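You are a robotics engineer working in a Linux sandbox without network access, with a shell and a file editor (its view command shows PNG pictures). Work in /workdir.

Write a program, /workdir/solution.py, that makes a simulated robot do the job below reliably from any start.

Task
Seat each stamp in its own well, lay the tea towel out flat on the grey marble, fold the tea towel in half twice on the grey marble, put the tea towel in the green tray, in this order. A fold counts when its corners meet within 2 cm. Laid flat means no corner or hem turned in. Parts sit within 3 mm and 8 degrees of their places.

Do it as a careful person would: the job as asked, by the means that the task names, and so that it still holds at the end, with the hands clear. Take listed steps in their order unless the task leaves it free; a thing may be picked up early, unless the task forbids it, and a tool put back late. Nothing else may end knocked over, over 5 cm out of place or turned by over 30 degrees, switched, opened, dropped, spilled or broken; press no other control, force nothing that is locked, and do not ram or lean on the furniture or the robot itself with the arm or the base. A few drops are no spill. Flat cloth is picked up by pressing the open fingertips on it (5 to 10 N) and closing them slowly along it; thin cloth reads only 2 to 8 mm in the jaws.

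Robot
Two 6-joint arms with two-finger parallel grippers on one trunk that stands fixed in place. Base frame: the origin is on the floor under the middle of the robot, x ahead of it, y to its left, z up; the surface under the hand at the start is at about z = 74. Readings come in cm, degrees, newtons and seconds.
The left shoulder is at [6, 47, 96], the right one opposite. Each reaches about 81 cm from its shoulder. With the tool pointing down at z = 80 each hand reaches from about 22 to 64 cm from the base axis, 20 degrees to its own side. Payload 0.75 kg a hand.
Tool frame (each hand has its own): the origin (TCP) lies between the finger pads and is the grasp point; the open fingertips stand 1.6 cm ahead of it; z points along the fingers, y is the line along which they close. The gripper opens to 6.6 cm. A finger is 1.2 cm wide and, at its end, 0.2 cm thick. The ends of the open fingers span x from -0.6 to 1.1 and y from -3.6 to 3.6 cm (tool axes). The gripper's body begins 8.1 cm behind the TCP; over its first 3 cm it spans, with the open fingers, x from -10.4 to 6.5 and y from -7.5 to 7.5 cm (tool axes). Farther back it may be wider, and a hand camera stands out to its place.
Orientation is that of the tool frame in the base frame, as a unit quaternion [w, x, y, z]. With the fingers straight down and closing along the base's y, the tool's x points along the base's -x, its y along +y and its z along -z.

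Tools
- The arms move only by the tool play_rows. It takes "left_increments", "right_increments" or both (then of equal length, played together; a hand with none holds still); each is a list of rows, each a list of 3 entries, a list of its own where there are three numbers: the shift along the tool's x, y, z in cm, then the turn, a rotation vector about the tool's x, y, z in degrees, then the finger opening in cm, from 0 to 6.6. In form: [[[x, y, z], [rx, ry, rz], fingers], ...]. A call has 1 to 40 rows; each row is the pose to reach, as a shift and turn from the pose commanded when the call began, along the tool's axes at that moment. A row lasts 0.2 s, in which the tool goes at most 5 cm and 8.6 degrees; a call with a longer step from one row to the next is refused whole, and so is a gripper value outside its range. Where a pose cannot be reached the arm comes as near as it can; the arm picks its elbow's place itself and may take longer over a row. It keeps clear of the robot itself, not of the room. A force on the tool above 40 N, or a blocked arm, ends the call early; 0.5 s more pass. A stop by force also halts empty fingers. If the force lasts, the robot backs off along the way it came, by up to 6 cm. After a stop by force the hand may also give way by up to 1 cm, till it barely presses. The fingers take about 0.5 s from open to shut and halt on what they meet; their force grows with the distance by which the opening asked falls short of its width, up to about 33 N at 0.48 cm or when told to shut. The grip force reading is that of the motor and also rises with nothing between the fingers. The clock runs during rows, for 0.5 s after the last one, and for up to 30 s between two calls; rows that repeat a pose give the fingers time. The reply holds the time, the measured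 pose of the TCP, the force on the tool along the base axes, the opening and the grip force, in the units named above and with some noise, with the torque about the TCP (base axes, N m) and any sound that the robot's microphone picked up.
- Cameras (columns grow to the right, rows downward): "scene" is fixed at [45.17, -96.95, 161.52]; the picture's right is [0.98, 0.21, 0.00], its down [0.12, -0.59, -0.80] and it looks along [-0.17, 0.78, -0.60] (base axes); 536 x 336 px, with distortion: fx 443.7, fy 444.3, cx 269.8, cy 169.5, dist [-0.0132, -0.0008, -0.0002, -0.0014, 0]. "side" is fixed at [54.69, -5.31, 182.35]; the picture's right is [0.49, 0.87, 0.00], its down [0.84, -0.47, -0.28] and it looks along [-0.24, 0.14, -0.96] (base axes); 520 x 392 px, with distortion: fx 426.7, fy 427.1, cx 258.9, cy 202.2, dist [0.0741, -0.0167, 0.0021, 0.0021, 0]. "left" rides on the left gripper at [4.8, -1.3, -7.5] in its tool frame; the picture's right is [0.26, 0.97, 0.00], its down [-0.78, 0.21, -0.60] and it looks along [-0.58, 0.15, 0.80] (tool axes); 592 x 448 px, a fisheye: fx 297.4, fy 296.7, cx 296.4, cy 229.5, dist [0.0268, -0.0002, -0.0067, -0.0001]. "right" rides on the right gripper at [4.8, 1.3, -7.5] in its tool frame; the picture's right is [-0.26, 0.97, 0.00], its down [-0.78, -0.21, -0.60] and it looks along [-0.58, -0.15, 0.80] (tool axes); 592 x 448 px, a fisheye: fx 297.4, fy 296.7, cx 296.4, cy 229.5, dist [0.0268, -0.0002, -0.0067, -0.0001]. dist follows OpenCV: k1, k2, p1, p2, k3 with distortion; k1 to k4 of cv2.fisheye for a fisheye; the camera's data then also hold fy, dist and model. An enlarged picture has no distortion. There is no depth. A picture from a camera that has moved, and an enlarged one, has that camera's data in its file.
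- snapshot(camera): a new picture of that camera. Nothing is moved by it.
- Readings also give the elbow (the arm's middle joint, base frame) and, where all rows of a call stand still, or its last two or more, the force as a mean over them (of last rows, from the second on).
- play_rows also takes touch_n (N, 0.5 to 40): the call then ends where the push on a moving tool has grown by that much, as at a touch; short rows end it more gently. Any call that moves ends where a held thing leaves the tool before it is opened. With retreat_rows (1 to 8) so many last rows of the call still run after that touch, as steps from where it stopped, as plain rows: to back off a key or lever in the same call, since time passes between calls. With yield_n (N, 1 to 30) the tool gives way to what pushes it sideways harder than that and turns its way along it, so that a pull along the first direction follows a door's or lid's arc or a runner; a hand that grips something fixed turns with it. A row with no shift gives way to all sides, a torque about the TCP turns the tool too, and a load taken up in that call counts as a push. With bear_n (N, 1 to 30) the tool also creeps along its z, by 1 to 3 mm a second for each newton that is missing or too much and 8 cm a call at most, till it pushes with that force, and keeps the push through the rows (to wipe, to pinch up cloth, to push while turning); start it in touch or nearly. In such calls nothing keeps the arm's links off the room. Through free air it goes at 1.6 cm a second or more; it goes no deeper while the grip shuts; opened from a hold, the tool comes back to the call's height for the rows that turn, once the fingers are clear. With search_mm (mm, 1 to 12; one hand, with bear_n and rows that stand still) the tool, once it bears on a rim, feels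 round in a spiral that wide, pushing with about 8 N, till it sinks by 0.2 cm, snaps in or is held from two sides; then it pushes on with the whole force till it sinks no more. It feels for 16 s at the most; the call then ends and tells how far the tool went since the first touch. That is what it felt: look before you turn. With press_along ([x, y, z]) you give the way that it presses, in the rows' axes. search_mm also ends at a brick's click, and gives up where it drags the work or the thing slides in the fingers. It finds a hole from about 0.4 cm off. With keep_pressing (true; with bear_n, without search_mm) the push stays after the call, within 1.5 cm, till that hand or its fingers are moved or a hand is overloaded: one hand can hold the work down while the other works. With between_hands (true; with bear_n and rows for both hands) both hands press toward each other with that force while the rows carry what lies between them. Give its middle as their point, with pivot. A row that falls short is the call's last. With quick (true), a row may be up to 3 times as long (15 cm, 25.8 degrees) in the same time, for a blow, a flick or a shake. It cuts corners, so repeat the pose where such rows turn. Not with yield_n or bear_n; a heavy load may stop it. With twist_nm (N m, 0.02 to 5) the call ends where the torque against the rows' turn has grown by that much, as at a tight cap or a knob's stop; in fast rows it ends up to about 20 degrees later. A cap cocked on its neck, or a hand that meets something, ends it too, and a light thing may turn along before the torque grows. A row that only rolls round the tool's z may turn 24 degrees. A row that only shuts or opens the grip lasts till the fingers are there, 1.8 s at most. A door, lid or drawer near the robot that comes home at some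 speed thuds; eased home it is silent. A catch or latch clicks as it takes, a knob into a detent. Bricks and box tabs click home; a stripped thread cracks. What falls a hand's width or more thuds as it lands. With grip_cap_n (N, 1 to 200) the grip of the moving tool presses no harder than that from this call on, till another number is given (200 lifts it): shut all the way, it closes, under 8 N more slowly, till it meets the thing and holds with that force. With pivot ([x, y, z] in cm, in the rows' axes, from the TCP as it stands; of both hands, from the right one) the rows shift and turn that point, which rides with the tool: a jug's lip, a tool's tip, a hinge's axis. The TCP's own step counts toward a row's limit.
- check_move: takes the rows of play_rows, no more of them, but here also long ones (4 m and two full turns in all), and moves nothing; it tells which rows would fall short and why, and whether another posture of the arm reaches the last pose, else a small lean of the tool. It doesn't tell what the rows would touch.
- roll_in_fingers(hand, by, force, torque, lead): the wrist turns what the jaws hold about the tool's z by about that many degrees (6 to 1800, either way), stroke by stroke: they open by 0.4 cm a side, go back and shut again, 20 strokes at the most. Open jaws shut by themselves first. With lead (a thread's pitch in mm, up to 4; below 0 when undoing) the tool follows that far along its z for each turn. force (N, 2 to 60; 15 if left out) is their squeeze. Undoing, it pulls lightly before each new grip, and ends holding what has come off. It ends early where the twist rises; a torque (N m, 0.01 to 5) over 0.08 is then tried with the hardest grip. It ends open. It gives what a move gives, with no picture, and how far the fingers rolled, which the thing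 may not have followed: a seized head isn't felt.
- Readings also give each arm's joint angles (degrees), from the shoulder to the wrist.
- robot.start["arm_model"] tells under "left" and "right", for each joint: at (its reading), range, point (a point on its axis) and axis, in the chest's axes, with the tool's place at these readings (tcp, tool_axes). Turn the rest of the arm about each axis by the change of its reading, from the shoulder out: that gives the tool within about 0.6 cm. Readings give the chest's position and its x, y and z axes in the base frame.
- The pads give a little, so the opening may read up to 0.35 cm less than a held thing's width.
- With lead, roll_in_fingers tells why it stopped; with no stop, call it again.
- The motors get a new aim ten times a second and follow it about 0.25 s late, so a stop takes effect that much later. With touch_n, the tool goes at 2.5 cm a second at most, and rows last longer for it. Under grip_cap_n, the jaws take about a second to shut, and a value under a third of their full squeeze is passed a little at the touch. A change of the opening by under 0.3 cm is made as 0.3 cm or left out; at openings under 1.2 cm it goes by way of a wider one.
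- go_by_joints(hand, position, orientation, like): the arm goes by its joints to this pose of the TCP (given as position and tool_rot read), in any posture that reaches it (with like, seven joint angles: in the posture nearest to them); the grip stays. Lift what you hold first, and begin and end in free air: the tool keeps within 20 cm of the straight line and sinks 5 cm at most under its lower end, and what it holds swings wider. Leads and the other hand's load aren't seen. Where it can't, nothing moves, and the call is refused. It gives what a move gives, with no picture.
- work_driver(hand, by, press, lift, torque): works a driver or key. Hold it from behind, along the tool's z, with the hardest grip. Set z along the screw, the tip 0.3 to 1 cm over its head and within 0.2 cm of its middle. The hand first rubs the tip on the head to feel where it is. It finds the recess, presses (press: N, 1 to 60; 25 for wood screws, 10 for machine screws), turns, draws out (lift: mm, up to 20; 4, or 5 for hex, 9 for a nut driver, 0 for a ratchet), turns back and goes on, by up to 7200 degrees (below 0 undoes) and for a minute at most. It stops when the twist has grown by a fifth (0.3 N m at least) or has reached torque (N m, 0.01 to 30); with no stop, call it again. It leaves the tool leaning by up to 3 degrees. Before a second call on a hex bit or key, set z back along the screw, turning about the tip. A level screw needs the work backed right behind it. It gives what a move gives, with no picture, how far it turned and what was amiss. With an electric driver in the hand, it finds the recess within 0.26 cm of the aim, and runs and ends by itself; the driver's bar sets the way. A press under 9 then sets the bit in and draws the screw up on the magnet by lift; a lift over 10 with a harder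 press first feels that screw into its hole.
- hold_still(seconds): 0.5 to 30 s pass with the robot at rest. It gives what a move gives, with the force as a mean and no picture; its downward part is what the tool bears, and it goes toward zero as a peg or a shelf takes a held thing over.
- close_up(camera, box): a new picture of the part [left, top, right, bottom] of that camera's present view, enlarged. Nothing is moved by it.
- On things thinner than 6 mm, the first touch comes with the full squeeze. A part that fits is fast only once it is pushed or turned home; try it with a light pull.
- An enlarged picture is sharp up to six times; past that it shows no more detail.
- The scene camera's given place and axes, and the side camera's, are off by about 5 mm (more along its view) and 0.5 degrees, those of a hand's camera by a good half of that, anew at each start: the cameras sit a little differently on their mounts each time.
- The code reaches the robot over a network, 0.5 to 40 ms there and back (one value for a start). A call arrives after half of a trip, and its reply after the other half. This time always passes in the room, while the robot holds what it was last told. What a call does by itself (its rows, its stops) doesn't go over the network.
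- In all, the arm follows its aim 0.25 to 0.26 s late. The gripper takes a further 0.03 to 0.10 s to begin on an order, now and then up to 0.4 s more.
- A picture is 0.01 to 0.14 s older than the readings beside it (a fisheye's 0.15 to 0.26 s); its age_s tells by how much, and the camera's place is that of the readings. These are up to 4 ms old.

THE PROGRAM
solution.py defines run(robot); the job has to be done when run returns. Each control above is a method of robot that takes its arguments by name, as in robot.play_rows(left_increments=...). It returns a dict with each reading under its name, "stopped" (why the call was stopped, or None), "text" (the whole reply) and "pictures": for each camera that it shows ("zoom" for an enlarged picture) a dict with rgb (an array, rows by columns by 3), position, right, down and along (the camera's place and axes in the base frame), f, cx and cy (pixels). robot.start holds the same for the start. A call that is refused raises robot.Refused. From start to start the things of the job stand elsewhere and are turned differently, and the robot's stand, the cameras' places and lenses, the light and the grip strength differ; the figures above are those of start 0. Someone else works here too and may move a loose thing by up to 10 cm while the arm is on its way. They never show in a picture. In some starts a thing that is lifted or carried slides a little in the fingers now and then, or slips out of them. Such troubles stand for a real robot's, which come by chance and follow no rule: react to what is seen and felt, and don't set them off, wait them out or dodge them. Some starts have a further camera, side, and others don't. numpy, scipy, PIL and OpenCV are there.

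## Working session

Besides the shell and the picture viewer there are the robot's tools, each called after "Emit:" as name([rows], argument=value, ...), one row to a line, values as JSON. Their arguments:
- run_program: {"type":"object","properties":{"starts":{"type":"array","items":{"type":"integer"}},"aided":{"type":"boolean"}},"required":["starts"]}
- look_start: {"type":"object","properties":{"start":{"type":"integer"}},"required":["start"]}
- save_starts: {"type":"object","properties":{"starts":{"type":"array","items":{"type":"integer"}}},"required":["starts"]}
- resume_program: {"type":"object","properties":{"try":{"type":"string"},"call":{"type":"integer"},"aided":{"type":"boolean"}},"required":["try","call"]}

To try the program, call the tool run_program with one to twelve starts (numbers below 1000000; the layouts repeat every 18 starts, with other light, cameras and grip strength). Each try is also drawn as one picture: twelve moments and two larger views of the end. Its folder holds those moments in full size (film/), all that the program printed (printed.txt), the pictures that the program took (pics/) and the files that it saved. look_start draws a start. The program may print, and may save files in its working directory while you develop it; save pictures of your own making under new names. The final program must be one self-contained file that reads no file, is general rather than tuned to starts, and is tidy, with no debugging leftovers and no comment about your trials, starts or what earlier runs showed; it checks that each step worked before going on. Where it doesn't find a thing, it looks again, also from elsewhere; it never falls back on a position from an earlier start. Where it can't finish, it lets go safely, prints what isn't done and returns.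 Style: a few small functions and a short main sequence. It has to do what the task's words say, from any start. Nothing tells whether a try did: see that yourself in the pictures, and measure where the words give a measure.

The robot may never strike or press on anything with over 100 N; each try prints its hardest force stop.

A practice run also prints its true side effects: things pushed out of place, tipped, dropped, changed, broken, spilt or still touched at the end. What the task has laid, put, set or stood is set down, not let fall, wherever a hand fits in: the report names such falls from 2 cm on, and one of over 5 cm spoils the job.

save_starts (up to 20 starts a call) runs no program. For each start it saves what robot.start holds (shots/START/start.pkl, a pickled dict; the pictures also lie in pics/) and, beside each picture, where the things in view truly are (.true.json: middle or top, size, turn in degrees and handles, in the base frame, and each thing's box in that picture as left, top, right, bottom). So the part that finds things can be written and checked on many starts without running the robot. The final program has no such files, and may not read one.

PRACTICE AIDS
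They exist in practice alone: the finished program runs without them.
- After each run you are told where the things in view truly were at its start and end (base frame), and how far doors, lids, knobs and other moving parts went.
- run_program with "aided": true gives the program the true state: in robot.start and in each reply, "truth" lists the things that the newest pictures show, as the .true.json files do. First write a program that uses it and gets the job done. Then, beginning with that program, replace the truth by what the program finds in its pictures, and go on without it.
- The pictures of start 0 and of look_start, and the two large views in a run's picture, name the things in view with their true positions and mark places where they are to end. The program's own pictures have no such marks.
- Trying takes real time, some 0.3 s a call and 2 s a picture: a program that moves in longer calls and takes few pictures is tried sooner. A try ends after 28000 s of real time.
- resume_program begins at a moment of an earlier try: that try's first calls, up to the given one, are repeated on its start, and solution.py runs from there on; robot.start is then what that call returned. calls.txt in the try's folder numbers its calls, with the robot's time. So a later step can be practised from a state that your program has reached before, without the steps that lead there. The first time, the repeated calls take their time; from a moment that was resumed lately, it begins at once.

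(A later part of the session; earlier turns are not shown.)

```bash
cd /workdir; cat dev/src/f_fold.py
```

```text
# ---------------------------------------------------------------- folding the towel

SCOOP_LEAN = 42


def slant_for(site, hand, spot, square):
    """The yaw, a little to the left of square to the hems, with which a hand can pinch an end of the middle line; None if it cannot."""
    yaws = (square + slant for slant in (13, 9, 5, 1) if spot[0] > site.edge + 6.5)
    return next((yaw for yaw in yaws if pinch_turn(hand, spot, yaw, [yaw], most=20 if hand == "right" else 34) is not None), None)


def take_end(arms, hand, spot, yaw, width, astride, force=7):
    """Pinch up a ridge at one end of a fold's line, and ease it off the marble."""
    turn = pinch_turn(hand, spot, yaw, [yaw], 8 * (hand == "right"))
    if turn is None:
        raise Trouble("the towel lies out of reach")
    arms.jump(hand, *tips_at(hand, at(spot + 1.5 * way(yaw) * -SIGN[hand], TABLE + 9), yaw, 12 * (hand == "right"))[:2])
    pinch(arms, hand, spot, turn, width, force, astride)
    if not lift(arms, hand, by=1.2):
        raise Trouble("the fingers did not catch the towel")


def on_middle(towel, spot, outward, hem):
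    """The place on the towel's middle line, beside the white stripe nearest to a spot, just inside the hem that lies outward."""
    outward = towel.stripe_way(spot, outward)
    side = way(bearing(outward) + 90)
    beside = side * np.sign(side @ hem) * WHITE_STRIPE / 2
    spot = towel.end_of(spot, outward) - 2.2 * outward
    return towel.white_stripe(spot - beside, side) + beside


def close_view(arms, hand, spot):
    return Towel([view_from_above(arms, hand, spot, 88, 0, box(spot, 8))], spot - 10, spot + 10)


def middle_line(towel, hem):
    """For each hand its end of the line across the towel's middle, as measured from the left edge."""
    middle = towel.places.mean(0)
    across = towel.stripe_way(middle, [1, 0])
    along = way(bearing(across) + 90)
    middle = towel.end_of(middle, along) - BLUE_LENGTH / 2 * along
    return {hand: on_middle(towel, middle - SIGN[hand] * 12 * across, -SIGN[hand] * across, hem * along) for hand in HANDS}


def shortfall(site, hand, end, square):
    """The least shift of its end of the middle line that lets a hand pinch it."""
    shifts = [vec(max(site.edge + 7.5 - end[0], 0), -SIGN[hand] * by) for by in np.arange(0, 16, 0.5)]
    return next((shift for shift in shifts if slant_for(site, hand, end + shift + [0, 0.3 * SIGN[hand]], square) is not None), shifts[-1])


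def slide(arms, site, hand, end, shift):
    """Press on the towel beside an end of its middle line with shut fingers, and draw it a little way along."""
    start = at(np.maximum(end - [0, 7 * SIGN[hand]], [site.edge + 7, site.low + 2]), TABLE - 0.2)
    stop = start + at(shift, 0)
    arms.fingers(hand, 0)
    arms.jump(hand, *tips_at(hand, start + [0, 0, 10])[:2])
    arms.follow({hand: [tips_at(hand, point) for point in (start + [0, 0, 2], start, stop, stop + [0, 0, 3])]}, step=1.2)
    arms.follow({hand: [(*tips_at(hand, stop + [0, 0, 12])[:2], OPEN)]})


def tug(arms, site, corner, shift):
    """Draw the towel along by its near right corner, which may then lie on the board."""
    if not take_corner(arms, site, "right", corner, 4, lambda seen: seen.sense < 0):
        raise Trouble("the corner of the towel was not caught")
    place, yaw = tips_of(arms.goal("right"))[:2] + shift, yaw_of(arms.goal("right")[1])
    carry(arms, {"right": [tips_at("right", at(place, TABLE + z), yaw) for z in (3.5, 2.2)]}, step=1.2)
    let_go(arms, "right", ahead=(-1.5, 0))


def bring_into_reach(arms, site, towel, hem):
    """Shift the flat towel as little as will let each hand reach its end of the middle line; gives these ends and the hands' yaws."""
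    for _ in range(5):
        a, b, c, d = towel.quadrilateral()
        ends, square = middle_line(towel, hem), bearing(a - b + d - c) - 90
        yaws = {hand: slant_for(site, hand, ends[hand], square) for hand in HANDS}
        hand = next((hand for hand in HANDS[::-1] if yaws[hand] is None), None)
        if hand is None:
            return ends, yaws
        shift = shortfall(site, hand, ends[hand], square)
        arms.park(OTHER[hand])
        if shift[1] < -4.5:
            tug(arms, site, c, shift)
        else:
            slide(arms, site, hand, ends[hand], shift)
        towel = survey(arms, site, 11)
    raise Trouble("the towel could not be brought into reach")


def carry_line(arms, span, stages, lean=0):
    """Take the line between the hands through stages of its middle, its bearing and its height."""
    carry(arms, {hand: [tips_at(hand, at(middle - SIGN[hand] * span / 2 * way(line), TABLE + z), line, lean) for middle, line, z in stages]
                 for hand in HANDS}, step=1.8)


def raise_line(arms, near, far, height, place, turned, lean):
    """Lift the towel by a line until it hangs double, and take that line to a place, turned to a bearing."""
    middle, line = (near + far) / 2, bearing(far - near)
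    carry_line(arms, norm(far - near), [(middle, line, 6), (middle, line, height)])
    carry_line(arms, norm(far - near), [((middle + place) / 2, (line + turned) / 2, height), (place, turned, height)], lean)


def lay_outward(arms, site, near, far, depth, lane, reach):
    """Hang the doubled towel before the worktop, and draw it up over the edge until its fold is so far from that."""
    raise_line(arms, near, far, depth + 3.5, vec(site.edge + 10, lane), 90, 12)
    carry_line(arms, norm(far - near), [(vec(site.edge + x, lane), 90, z) for x, z in over_edge(depth, reach)], 12)
    let_go(arms, *HANDS, ahead=(2, 0))
    return vec(site.edge + reach - depth / 2 + 1, lane)


def lay_rightward(arms, site, near, far):
    """Lay the doubled towel down from the left, so that its fold faces the right hand."""
    span, end = norm(far - near), max(site.low + 2.5, -3)
    x, start = site.edge + 7 + span / 2, min(end + 27, 26.5)
    raise_line(arms, near, far, 23, vec(x, start), 0, 0)
    carry_line(arms, span, [(vec(x, y), 0, z) for y, z in ((start - 1, 21.5), (start - 7.5, 18.3), (end + 4, 5), (end, 1.4))])
    let_go(arms, *HANDS, ahead=(0, -1.5))
    return vec(x, end + 10)


def see_folded(arms, site, near, size):
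    arms.park("right")
    picture = overlook(arms, "left", box(near, np.divide(size, 2) + 2))
    return Towel([picture], np.maximum(near - 20, [0, site.low - 1]), near + 20, TABLE + 0.3)


def fold_across(arms, site, towel):
    """Bring the short edges of the flat towel together; gives how it then lies, and the way its fold faces."""
    hem = towel.hem_end()
    ends, yaws = bring_into_reach(arms, site, towel, hem)
    for hand in HANDS:
        across = ends["left"] - ends["right"]
        ends[hand] = on_middle(close_view(arms, hand, ends[hand]), ends[hand], -SIGN[hand] * across, hem * way(bearing(across) + 90))
        take_end(arms, hand, ends[hand], yaws[hand], 3.4, 0.5)
    far, near = ends["left"], ends["right"]
    lane = max(site.low + WIDTH / 2 + 1.2, 3)
    if slant_for(site, "right", vec(site.edge + 7, lane + 3), -13) is not None:
        middle, facing = lay_outward(arms, site, near, far, LENGTH / 2 - 1.2, lane, 26.5), 0
    else:
        middle, facing = lay_rightward(arms, site, near, far), -90
    return see_folded(arms, site, middle, (LENGTH / 2, WIDTH)[::1 if facing == 0 else -1]), facing, hem


def second_line(half, facing, hem):
    """The ends of the line across the doubled towel: at its fold, which faces along a bearing, and at its hems."""
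    a, b, c, d = half.quadrilateral(facing + 90)
    crest, hems = sorted([(a + b) / 2, (c + d) / 2], key=lambda spot: -spot @ way(facing))
    ahead = unit(crest - hems)
    middle = hems + (LENGTH / 4 - WHITE_STRIPE * (hem > 0) - 0.1) * ahead + BIAS[0] * (way(facing + 90) if facing == 0 else -way(facing + 90))
    return middle + 9.2 * ahead, middle - 9.2 * ahead


def fold_along(arms, site, half, facing, hem):
    """Fold the doubled towel once more, square to its first fold."""
    hands, ends = HANDS if facing == 0 else HANDS[::-1], second_line(half, facing, hem)
    far, near = (ends[hands.index(hand)] for hand in HANDS)
    for hand, spot, astride in zip(hands, ends, (0.2, 0.5)):
        take_end(arms, hand, spot, bearing(far - near), 6.4, astride, FORCE[0])
    lane = min(site.marble[1] - 3, 13)
    return see_folded(arms, site, lay_outward(arms, site, near, far, WIDTH / 2 - 2.5, lane, 17.5), (WIDTH / 2, LENGTH / 2))


def scooping(line, lean=SCOOP_LEAN):
    """The turn of the left hand that slants down toward a fold from along a bearing."""
    return tool(line - 90, lean, line + 180)


def scoop(arms, crest, line, depth, width=3.6):
    """Slide the lower finger of the slanting left hand under a fold, coming from along a bearing, and shut the fingers."""
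    turn = scooping(line)
    lower = turn.apply(TIPS + [0, width / 2, 0])
    path = [(at(crest + out * way(line), TABLE + z) - lower, turn, width) for out, z in ((2, 8), (2, 1.5), (1.2, 0.2), (-depth, 0.2))]
    arms.jump("left", *path[0][:2])
    arms.follow({"left": path[:2]})
    arms.follow({"left": path[2:]}, step=0.5)
    arms.follow({"left": [(arms.goal("left")[0] + share * 0.6 * turn.apply([0, width / 2, 0]), None, width * (1 - share))
                          for share in (0.25, 0.5, 0.75, 1, 1, 1)]})
    HOOK[0]("shut")
    return lift(arms, "left", by=2)


def put_in_tray(arms, site, packet):
    """Draw the folded towel by the middle of its last fold round toward the tray, and over the rim into it."""
    site.tray, site.tray_turn = find_tray(arms, site.tray)
    middle, _, _, across = packet.frame()
    crest, line, ahead = packet.end_of(middle, across), bearing(across), site.tray_turn + 90
    skew = next((skew for skew in range(0, 60, 5) if room(
        "left", at(crest + 2 * way(line + skew), TABLE + 2) - scooping(line + skew).apply(TIPS), scooping(line + skew)) > 8), 60)
    if not any(scoop(arms, crest, line + skew, depth) for depth in (1.0, 1.8, 2.6)):
        raise Trouble("the folded towel was not caught")
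    path = [(crest + [1.5, 2], 3, 12), (crest + [4, 8], 3, 42), (site.tray - 20 * way(ahead) + [2, 0], 4, ahead - 15),
            (site.tray - 10 * way(ahead), 7, ahead), (site.tray, 5, ahead), (site.tray + 6.3 * way(ahead), 2.2, ahead)]
    turns = [scooping(toward + skew, lean) for (_, _, toward), lean in zip(path, [SCOOP_LEAN] * 5 + [25])]
    carry(arms, {"left": [(at(place, TABLE + z) - turn.apply(TIPS), turn, None) for (place, z, _), turn in zip(path, turns)]}, 1.5)
    arms.follow({"left": [(None, None, 1.2)] * 3 + [(arms.goal("left")[0] - turns[-1].apply([0, 0, 6]), None, None)]}, step=1)
    return Towel([overlook(arms, "left", box(site.tray, TRAY / 2 + 1), -90)], site.tray - 18, site.tray + 18, TRAY_FLOOR + 0.3)
```

```bash
cd /workdir; cat dev/src/d_clothsee.py; cat dev/dbg.py; cat dev/build.py; cat dev/ed.py
```

```text
# ---------------------------------------------------------------- seeing marble, tray and towel

MARBLE, TRAY, TRAY_RIM, TRAY_FLOOR = vec(38, 50), vec(27, 20.5), TABLE + 2.2, TABLE + 0.4
LENGTH, WIDTH, BLUE_STRIPE, WHITE_STRIPE = 44.0, 30.2, 3.2, 1.2
WORKTOP = vec(12, -40), vec(72, 80)
SCALE = 6

Corner = namedtuple("Corner", "score place along across sense")


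def disc(radius):
    return cv2.getStructuringElement(cv2.MORPH_ELLIPSE, (2 * round(radius * SCALE) + 1,) * 2)


def largest(mask):
    parts, count = ndimage.label(mask)
    return parts == 1 + np.argmax(np.bincount(parts.ravel(), minlength=2)[1:])


def rectangle(places):
    """Middle, size and bearing of the long side of the smallest rectangle round some places."""
    middle, size, angle = cv2.minAreaRect(np.float32(places[:, :2]))
    return vec(*middle), vec(max(size), min(size)), wrap(angle + 90 * (size[1] > size[0]), 180)


def see_marble(picture):
    """Middle of the marble, as the oblong with the best border of grey against wood, and that border's contrast."""
    points = grid(*WORKTOP, TABLE, SCALE)
    rgb = redraw(picture, points)
    warmth = np.where(rgb.max(2) > 40, np.clip(-blueness(rgb), -0.05, 0.45), 0.15)
    rows, columns = np.int32(MARBLE * SCALE)
    border = np.pad(np.pad(np.zeros((rows - 2 * SCALE, columns - 2 * SCALE)), SCALE, constant_values=-1), SCALE, constant_values=1)
    contrast = cv2.filter2D(warmth, -1, border - border.mean() * np.abs(border) / np.abs(border).mean()) / (border > 0).sum()
    return points[np.unravel_index(contrast.argmax(), contrast.shape)][:2], contrast.max()


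def see_tray(picture):
    """Middle, size and bearing of the largest green thing; None if there is none."""
    points = grid(*WORKTOP, TRAY_RIM, SCALE)
    red, green, blue = np.moveaxis(np.log(cv2.GaussianBlur(redraw(picture, points), (0, 0), 1) + np.float32(8)), 2, 0)
    mask = ndimage.binary_opening((green - red > 0.17) & (blue - green < 0.3 * (green - red)), disc(0.2))
    mask &= largest(cv2.dilate(np.uint8(mask), disc(1.5)))
    return rectangle(points[mask]) if mask.sum() > 60 * SCALE ** 2 else None


class Towel:
    """The towel on the worktop, between two corners of a box, as pictures of equal bands of that box show it."""

    def __init__(self, pictures, low, high, height=TABLE):
        self.points = grid(low, high, height + 0.1, SCALE)
        bands = map(redraw, pictures, np.array_split(self.points, len(pictures)))
        self.rgb = cv2.GaussianBlur(np.vstack(list(bands)), (0, 0), 0.7)
        level = np.log(self.rgb + np.float32(8))
        tint = np.minimum(level[..., 2] - level[..., 0], 3 * (level[..., 2] - level[..., 1]))
        grey = (np.abs(tint) < 0.25) & (self.rgb.min(2) > 40)
        cast, light = (np.median(values[grey]) if grey.any() else 0 for values in (tint, self.rgb.max(2)))
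        self.hidden = ndimage.binary_opening((self.rgb.max(2) <= 0.45 * light) & (tint < cast + 0.4), disc(0.4))
        blue = ndimage.binary_opening((tint > cast + 0.25) & (level[..., 1] > level[..., 0]) & ~self.hidden, disc(0.3))
        self.shape = ndimage.binary_fill_holes(largest(cv2.morphologyEx(np.uint8(blue), cv2.MORPH_CLOSE, disc(1.2))))
        self.blue = blue & self.shape
        self.places = self.points[self.shape][:, :2]
        if len(self.places) < 5 * SCALE ** 2:
            raise Trouble("the towel is not where it was expected")
        self.edge = max(cv2.findContours(np.uint8(self.shape), cv2.RETR_EXTERNAL, cv2.CHAIN_APPROX_NONE)[0], key=len)[:, 0, ::-1]
        self.outline = self.points[tuple(self.edge.T)][:, :2]

    def corners(self):
        """What looks most like corners of its blue part, best first, with the ways along the long and the short side."""
        u, v = np.meshgrid(np.arange(-2.9, 7, 0.4), np.arange(-1.9, 4, 0.4), indexing="ij")
        inside = (u > 0) & (v > 0)
        stripe = inside & (u % (BLUE_STRIPE + WHITE_STRIPE) < BLUE_STRIPE)
        near = np.exp(-np.hypot(u, v) / 4)
        weights = sum(share * part * near / near[part].sum() for share, part in ((1, stripe), (-0.3, inside & ~stripe), (-1.5, ~inside)))
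        blue = np.pad(np.float32(self.blue), 9 * SCALE)
        covered = np.pad(np.float32(self.shape | self.hidden), 9 * SCALE, constant_values=1)
        turns, scores = list(itertools.product(range(0, 360, 6), (90, -90))), []
        for angle, side in turns:
            offsets = np.int32(np.round(SCALE * (u[..., None] * way(angle) + v[..., None] * way(angle + side) + 9)))
            scores.append(sum(image[tuple(np.moveaxis(self.edge[:, None] + offsets[part], 2, 0))] @ weights[part]
                              for image, part in ((blue, inside), (covered, ~inside))))
        scores, places, found = np.array(scores), self.outline, []
        while scores.max() > 0.3:
            turn, spot = np.unravel_index(scores.argmax(), scores.shape)
            found.append(Corner(scores.max(), places[spot], way(turns[turn][0]), way(sum(turns[turn])), turns[turn][1] // 90))
            scores[:, norm(places - places[spot]) < 4] = 0
        return found

    def frame(self, facing=90):
        """Middle and size of the rectangle round its blue part, and the ways along the long and the short side."""
        middle, size, angle = rectangle(self.places)
        angle = wrap(angle - facing, 180) + facing
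        return middle, size, way(angle), way(angle - 90)

    def quadrilateral(self, facing=90):
        """Where straight lines along its four sides meet, in order round it, a long side first."""
        middle, size, along, across = self.frame(facing)
        lines = []
        for out, (reach, half) in zip((along, across, -along, -across), itertools.cycle((size / 2, size[::-1] / 2))):
            side = way(bearing(out) + 90)
            depth, place = (self.outline - middle) @ out, (self.outline - middle) @ side
            near = (depth > max(reach - 4, 0)) & (np.abs(place) < half - 2)
            slope, offset = np.polyfit(place[near], depth[near], 1) if near.sum() > 10 else (0, reach)
            lines.append(np.r_[out - slope * side, offset])
        return np.array([middle + np.linalg.solve([a[:2], b[:2]], [a[2], b[2]]) for a, b in zip(lines, np.roll(lines, -1, 0))])

    def misfit(self, length, width):
        """By how many cm, at worst, it differs from a whole rectangle of this size."""
        tips = self.quadrilateral()
        sides = norm(np.roll(tips, -1, 0) - tips) - [length, width, length, width]
        bulges = [cv2.pointPolygonTest(np.float32(tips), place.tolist(), True) for place in self.outline[::3]]
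        return max(np.abs(sides).max() / 1.3, np.abs(bulges).max(), max(norm(self.outline - tip).min() for tip in tips))

    def colours(self, places):
        rows, columns = np.moveaxis((places - self.points[0, 0, :2]) * SCALE, -1, 0).astype(np.float32)
        return np.log(cv2.remap(self.rgb, columns, rows, cv2.INTER_LINEAR) + np.float32(8))

    def hem_end(self):
        """1 if, lying flat, it has its white hem at the left end, else -1."""
        a, b, c, d = self.quadrilateral()
        unlike = []
        for ends, out in (((a, d), unit(a - b)), ((b, c), unit(b - a))):
            line = np.linspace(*ends, 60)[3:-3, None]
            beyond, stripe = (self.colours(line + np.outer(start + vec(0.4, 0.6, 0.8), out)) for start in (0, -BLUE_STRIPE - WHITE_STRIPE))
            unlike.append(np.abs(beyond - stripe).mean())
        return 1 if unlike[0] < unlike[1] else -1

    def stripe_way(self, point, roughly, within=12):
        """The way in which the stripes run near a point."""
        smooth = cv2.GaussianBlur(np.float32(self.blue), (0, 0), 2)
        slopes = np.gradient(smooth, axis=0) + 1j * np.gradient(smooth, axis=1)
        near = (norm(self.points[..., :2] - point) < within) & (cv2.erode(np.uint8(self.shape), disc(1)) > 0)
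        angle = np.degrees(np.angle(-(slopes[near] ** 2).sum())) / 2
        return way(bearing(roughly) + wrap(angle - bearing(roughly), 180))

    def white_stripe(self, point, along):
        """The place on the middle line of the white stripe that is nearest to a point."""
        offsets = self.points[self.blue][:, :2] - point
        phases = offsets[norm(offsets) < 6.6] @ along * 2 * np.pi / (BLUE_STRIPE + WHITE_STRIPE)
        taper = np.cos(norm(offsets[norm(offsets) < 6.6]) / 6.6 * np.pi / 2)
        return point + along * np.angle(-taper @ np.exp(1j * phases)) * (BLUE_STRIPE + WHITE_STRIPE) / (2 * np.pi)

    def end_of(self, point, out):
        """Where a line from a point leaves it."""
        band = self.places[np.abs((self.places - point) @ way(bearing(out) + 90)) < 2.2]
        if len(band) < 5 * SCALE ** 2:
            raise Trouble("the towel is no longer where it was")
        return point + out * np.percentile((band - point) @ out, 99)
"""dev helpers: logging arms, state save/restore for resume"""
import sys,time,pickle,os,glob
sys.path.insert(0,'/workdir/dev')
import main
from main import *
np.set_printoptions(precision=2,suppress=True,linewidth=200)
T0=time.time()
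_call=Arms.call
def call(self,control,**k):
    r=_call(self,control,**k)
    extra=[l for l in r['text'].split('\n') if l and not l.startswith(('time','left_','right_','chest','left joints','right joints','stops so'))]
    if extra: print('   note:',r['time'],control,extra)
    return r
Arms.call=call
def show(a,tag,*hs):
    print(f"[{a.read['time']:.1f}s/{time.time()-T0:.0f}s] {tag}",*[f"{h} at {a.pose(h)[0]} off {a.pose(h)[0]-a.goal(h)[0]} F{a.read[h+'_force']} gap {a.gap(h)} q{a.joints(h).round().astype(int)}" for h in hs])
def thing(src,name):
    for t in (src.read if isinstance(src,Arms) else src).get('truth') or []:
        if t['name']==name: return t
def keep(name,obj): pickle.dump(obj,open(name+'.pkl','wb'))
def load(run,name): return pickle.load(open(glob.glob(f'/workdir/runs/{run}*/{name}.pkl')[0],'rb'))
def quiet():
    sys.stdout=open('log.txt','w',buffering=1)
def draw(pic,solids,pose,spots=None):
    im=np.array(pic['rgb']).copy()
    if spots is not None:
        for u,v in spots.astype(int): im[v,u]=(0,255,255)
    for s in solids:
        c=project(pic,placed(s,pose)); cv2.polylines(im,[np.int32(cv2.convexHull(np.float32(c))*16)],True,(0,0,0),1,cv2.LINE_AA,4)
    return im
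NPIC=[0]
def save(tag,im):
    os.makedirs('dbg',exist_ok=True); NPIC[0]+=1; cv2.imwrite(f'dbg/{NPIC[0]:03d}_{tag}.jpg',np.ascontiguousarray(im[...,::-1])); return NPIC[0]
def short(v):
    if isinstance(v,np.ndarray): return str(v) if v.size<25 else f'array{v.shape}'
    if isinstance(v,(tuple,list)): return '('+', '.join(short(x) for x in v[:8])+')'
    if isinstance(v,Rot): return 'R'
    if isinstance(v,dict): return 'pic' if 'rgb' in v else '{'+', '.join(f'{k}:{short(x)}' for k,x in v.items())+'}'
    if isinstance(v,Arms): return ''
    if isinstance(v,float): return f'{v:.2f}'
    return str(v)
ARMS=[None]
def trace(*names):
    for n in names:
        def wrapf(f,n):
            def g(*a,**k):
                if a and isinstance(a[0],Arms): ARMS[0]=a[0]
                try: r=f(*a,**k)
                except Trouble as e:
                    print(f'[{ARMS[0].read["time"]:.0f}s] {n} raised',e); raise
                A=ARMS[0]
                print(f'[{A.read["time"] if A else 0:.0f}s/{time.time()-T0:.0f}] {n}{short([x for x in a if isinstance(x,str)])} ->',short(r)); return r
            return g
        setattr(main,n,wrapf(getattr(main,n),n))
def watch_fits():
    _fo=main.fit_outline
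    def fo(picture,solids,spots,g,f):
        r=_fo(picture,solids,spots,g,f); n=save('fit',draw(picture,solids,r[0],spots)); keep(f'dbg/{n:03d}',(picture,g,f)); print('     fit',n,r[0],round(r[1],2),'moved',r[0]-g[0]); return r
    main.fit_outline=fo

def watch_moves():
    _lo=Arms.lower_onto
    def lo(s,h,p,R,**k):
        r=_lo(s,h,p,R,**k); print('     lower_onto miss',s.pose(h)[0]-p,s.gap(h)); return r
    Arms.lower_onto=lo
    _ph=main.press_home
    def ph(a,seat,turn):
        r=_ph(a,seat,turn); print('     press_home',r,a.pose('right')[0]-seat,a.read['right_force']); return r
    main.press_home=ph

# ---- checkpoints for resume_program
def ncalls():
    return NC[0]
NC=[0]
class Counting:
    def __init__(s,robot): s._r=robot; s.start=robot.start; s.Refused=robot.Refused
    def __getattr__(s,n):
        f=getattr(s._r,n)
        def g(**k):
            NC[0]+=1; r=f(**k); LAST[0]=r; return r
        return g
LAST=[None]
def checkpoint(a,tag,**extra):
    a.wait(); st={k:v for k,v in a.__dict__.items() if k!='robot'}
    keep('cp_'+tag,dict(state=st,start=a.robot.start,n=NC[0],extra=extra)); print('CHECKPOINT',tag,'call',NC[0],'time',a.read['time'])
def begin(robot):
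    """Arms, and the extras of the checkpoint if this is a resumed run"""
    quiet(); r=Counting(robot)
    if robot.start['time']<0.01: a=Arms(r); ARMS[0]=a; return a,None
    for f in sorted(glob.glob('/workdir/runs/*/cp_*.pkl')):
        c=pickle.load(open(f,'rb')); rd=c['state']['read']
        if abs(rd['time']-robot.start['time'])<0.3 and norm(vec(*rd['left_position'])-robot.start['left_position'])<0.3 and norm(vec(*rd['right_position'])-robot.start['right_position'])<0.3:
            r.start=c['start']; a=Arms(r); a.__dict__.update(c['state']); a.read.update(robot.start); NC[0]=c['n']; ARMS[0]=a; print('resumed',f); return a,dict(c['extra'],tag=f.split('cp_')[1][:-4])
    raise SystemExit('no checkpoint')
def corners(a):
    t=thing(a,'tea towel'); return None if t is None else np.array(t['own_corners'])
def towel(a,tag=''):
    t=thing(a,'tea towel'); print('   towel',tag,*((t['own_corners'],t['lies_open'],'top',t['top_z']) if t else ['unseen']))
def shot(a,tag,pic):
    n=save(tag,pic['rgb']); keep(f'dbg/{n:03d}_{tag}',dict(pic=pic,towel=thing(a,'tea towel'),truth=a.read.get('truth')))
_look=Arms.look
def look(s,*x,**k):
    p=_look(s,*x,**k)
    if LAST[0] and LAST[0].get('truth'): s.read['truth']=LAST[0]['truth']
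    return p
Arms.look=look
def draw_towel(T,C=None,true=None):
    im=T.rgb.copy(); px=lambda p:tuple(np.int32((np.asarray(p)[:2]-T.points[0,0,:2])[::-1]*SCALE).tolist())
    cv2.drawContours(im,cv2.findContours(np.uint8(T.shape),cv2.RETR_EXTERNAL,cv2.CHAIN_APPROX_NONE)[0],-1,(255,255,0),1)
    for s,c,l,w,_ in C or []:
        if s<0.45: continue
        cv2.line(im,px(c),px(c+5*l),(255,0,0),2); cv2.line(im,px(c),px(c+2.5*w),(0,255,0),2); cv2.putText(im,'%d'%(100*s),px(c-2*l-2*w),0,0.45,(0,0,0),1,cv2.LINE_AA)
    for i,c in enumerate([] if true is None else true): cv2.circle(im,px(c),3,(255,0,255),-1)
    return im
def tray(a,tag=''):
    t=thing(a,'green tray'); print('   tray',tag,t and {k:v for k,v in t.items() if k not in('name','box','size')})
def variant(name):
    os.makedirs('/workdir/locks',exist_ok=True)
    for i in range(99):
        try: os.mkdir(f'/workdir/locks/{name}_{i}'); print('VARIANT',i,time.strftime('%H:%M:%S')); return i
        except FileExistsError: pass
def survey_dbg(a,yc,tag):
    a.follow({h:[(None,None,OPEN)] for h in HANDS}); a.park('right')
    area=np.array([[x,yc+y,74] for x in (21,61) for y in (-26,0,26)],float)
    pic=overlook(a,area); shot(a,tag,pic); towel(a); return pic
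def P(h,p,yaw=None,g=None): return (p,upright(h,p,yaw),g)
def meet(a):
    c=corners(a); print('   meet 03/12',norm(c[0]-c[3]).round(1),norm(c[1]-c[2]).round(1),'01/23',norm(c[0]-c[1]).round(1),norm(c[2]-c[3]).round(1),'02/13',norm(c[0]-c[2]).round(1),norm(c[1]-c[3]).round(1))
def pinch2(a,h,spot,turn,width,force=6):
    point = at(spot, TABLE + 0.8) - turn.apply(TIPS)
    a.follow({h: [(point + [0, 0, 4], turn, width), (point, None, None)]}, step=1.5)
    down = turn.inv().apply([0, 0, -1]).tolist()
    a.fingers(h, *[width] * 5, bear_n=force, press_along=down)
    for _ in range(3):
        g=a.gap(h); ok=a.fingers(h, g/2, 0, 0, bear_n=force, press_along=down)
        if ok: break
def TP(h,p,yaw=None,g=None):
    """pose that puts the fingertips at p"""
    R=upright(h,p+[0,0,1.65],yaw); return (p-R.apply(TIPS),R,g)

def watch_cloth():
    """log the towel steps with the truth"""
    def after(name,f):
        g0=getattr(main,name)
        def g(*a,**k):
            A=a[0]
            try: r=g0(*a,**k)
            except Trouble as e: print(f'[{A.read["time"]:.0f}s] {name} raised',e); raise
            print(f'[{A.read["time"]:.0f}s/{time.time()-T0:.0f}] {name}',*[x for x in a if isinstance(x,str)],end=' '); f(A,a,r); return r
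        setattr(main,name,g)
    def tw(A):
        t=thing(A,'tea towel'); return 'unseen' if t is None else f"{t['own_corners']} {t['lies_open']} top {t['top_z']}".replace(', ',',')
    def pin(A,a,r):
        h=a[1]; p,R=A.pose(h); tip=p+R.apply(TIPS); c=corners(A)
        print('spot',a[2].round(1),'miss',(tip-at(a[2],74)).round(1),'lean',round(np.degrees(np.arccos(-R.apply([0,0,1])[2]))),'w',a[4],'gap',A.gap(h),'roll',round(np.degrees(R.apply([0,1,0])[2]),2),'' if c is None else f'nearest c{norm(c-tip).argmin()} {norm(c-tip).min():.1f}')
    after('pinch',pin)
    after('lift',lambda A,a,r:print(r,[A.gap(h) for h in a[1:]],tw(A)))
    after('stretch',lambda A,a,r:print(round(r,1),[A.gap(h) for h in HANDS],tw(A)))
    after('trail',lambda A,a,r:print(tw(A)))
    after('carry_edge',lambda A,a,r:print(tw(A)))
    after('take_long_edge',lambda A,a,r:print(r))
    after('tug',lambda A,a,r:print(a[3],tw(A)))
    after('pull_off_tray',lambda A,a,r:print(r,tw(A)))
    after('let_go',lambda A,a,r:print(tw(A)))
    after('take_corner',lambda A,a,r:print(r and (round(r.score,2),r.sense,round(bearing(r.along)))))
    after('find_tray',lambda A,a,r:print(r,(thing(A,'green tray') or {}).get('centre'),(thing(A,'green tray') or {}).get('yaw')))
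    def sv(A,a,r):
        print('sides',norm(np.roll(r.quadrilateral(),-1,0)-r.quadrilateral()),'misfit',round(r.misfit(42.8,30.2),2),round(r.misfit(42.8,15.1),2),'hem',r.hem_end(),tw(A))
    after('survey',sv)
    after('see_folded',lambda A,a,r:print('sides',norm(np.roll(r.quadrilateral(),-1,0)-r.quadrilateral()),'misfit',round(r.misfit(max(a[3]),min(a[3])),2),tw(A),corner_gap(A)))
    after('slide',lambda A,a,r:print(a[3],a[4],tw(A)))
    _i=Towel.__init__
    def init(s,pic,low,high,height=TABLE):
        A=ARMS[0]; n=NPIC[0]+1; os.makedirs('dbg',exist_ok=True); keep(f'dbg/{n:03d}',dict(pic=pic,low=low,high=high,height=height,towel=thing(A,'tea towel')))
        try: _i(s,pic,low,high,height)
        except Trouble: save('none',pic[0]['rgb']); raise
        caller=sys._getframe(1).f_code.co_name
        save(caller,draw_towel(s,s.corners() if caller in('survey','take_corner','take_long_edge') else None,corners(A)))
    Towel.__init__=init
def corner_gap(a):
    c=corners(a); return None if c is None else f'MAX {norm(c[:,None]-c).max():.1f} 01/23 {norm(c[0]-c[1]):.1f} {norm(c[2]-c[3]):.1f} 03/12 {norm(c[0]-c[3]):.1f} {norm(c[1]-c[2]):.1f}'

def watch_carry():
    g0=main.carry
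    def g(a,paths,*x,**k):
        g0(a,paths,*x,**k); t=thing(a,'tea towel'); print('     carried',[(a.pose(h)[0].round(1).tolist(),a.gap(h)) for h in paths],t and str(t['own_corners']).replace(', ',','))
    main.carry=g
def flat_state(a,site,run,n):
    d=pickle.load(open(f'/workdir/runs/{run}/dbg/{n:03d}.pkl','rb')); return Towel(d['pic'],d['low'],d['high'],d['height'])

def st(a,tag): t=thing(a,'tea towel'); print('   ',tag,t and str(t['own_corners']).replace(', ',','),t and t['top_z'],corner_gap(a))
def leaned(p,yaw,lean,toward): R=tool(yaw,lean,toward); return (p-R.apply(TIPS),R,None)
def tips(a,h): p,R=a.goal(h); return p+R.apply(TIPS)
def watch_sink():
    _s=Arms.sink
    def s(a,h,*x,**k):
        r=_s(a,h,*x,**k); print('     sink miss',(a.pose(h)[0]-a.goal(h)[0]).round(2)); return r
    Arms.sink=s
import glob
open('/workdir/dev/main.py','w').write('\n\n'.join(open(f).read() for f in sorted(glob.glob('/workdir/dev/src/*.py'))))
def sub(f,a,b):
    s=open(f).read(); assert s.count(a)==1,(f,a,s.count(a)); open(f,'w').write(s.replace(a,b))
def between(f,a,b,new):
    s=open(f).read(); i=s.index(a); j=s.index(b,i) if b else len(s); open(f,'w').write(s[:i]+new+s[j:])
A,B,C,D,E,F,G=['dev/src/'+n+'.py' for n in('a_core','b_stampsee','c_stamps','d_clothsee','e_cloth','f_fold','g_run')]
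```

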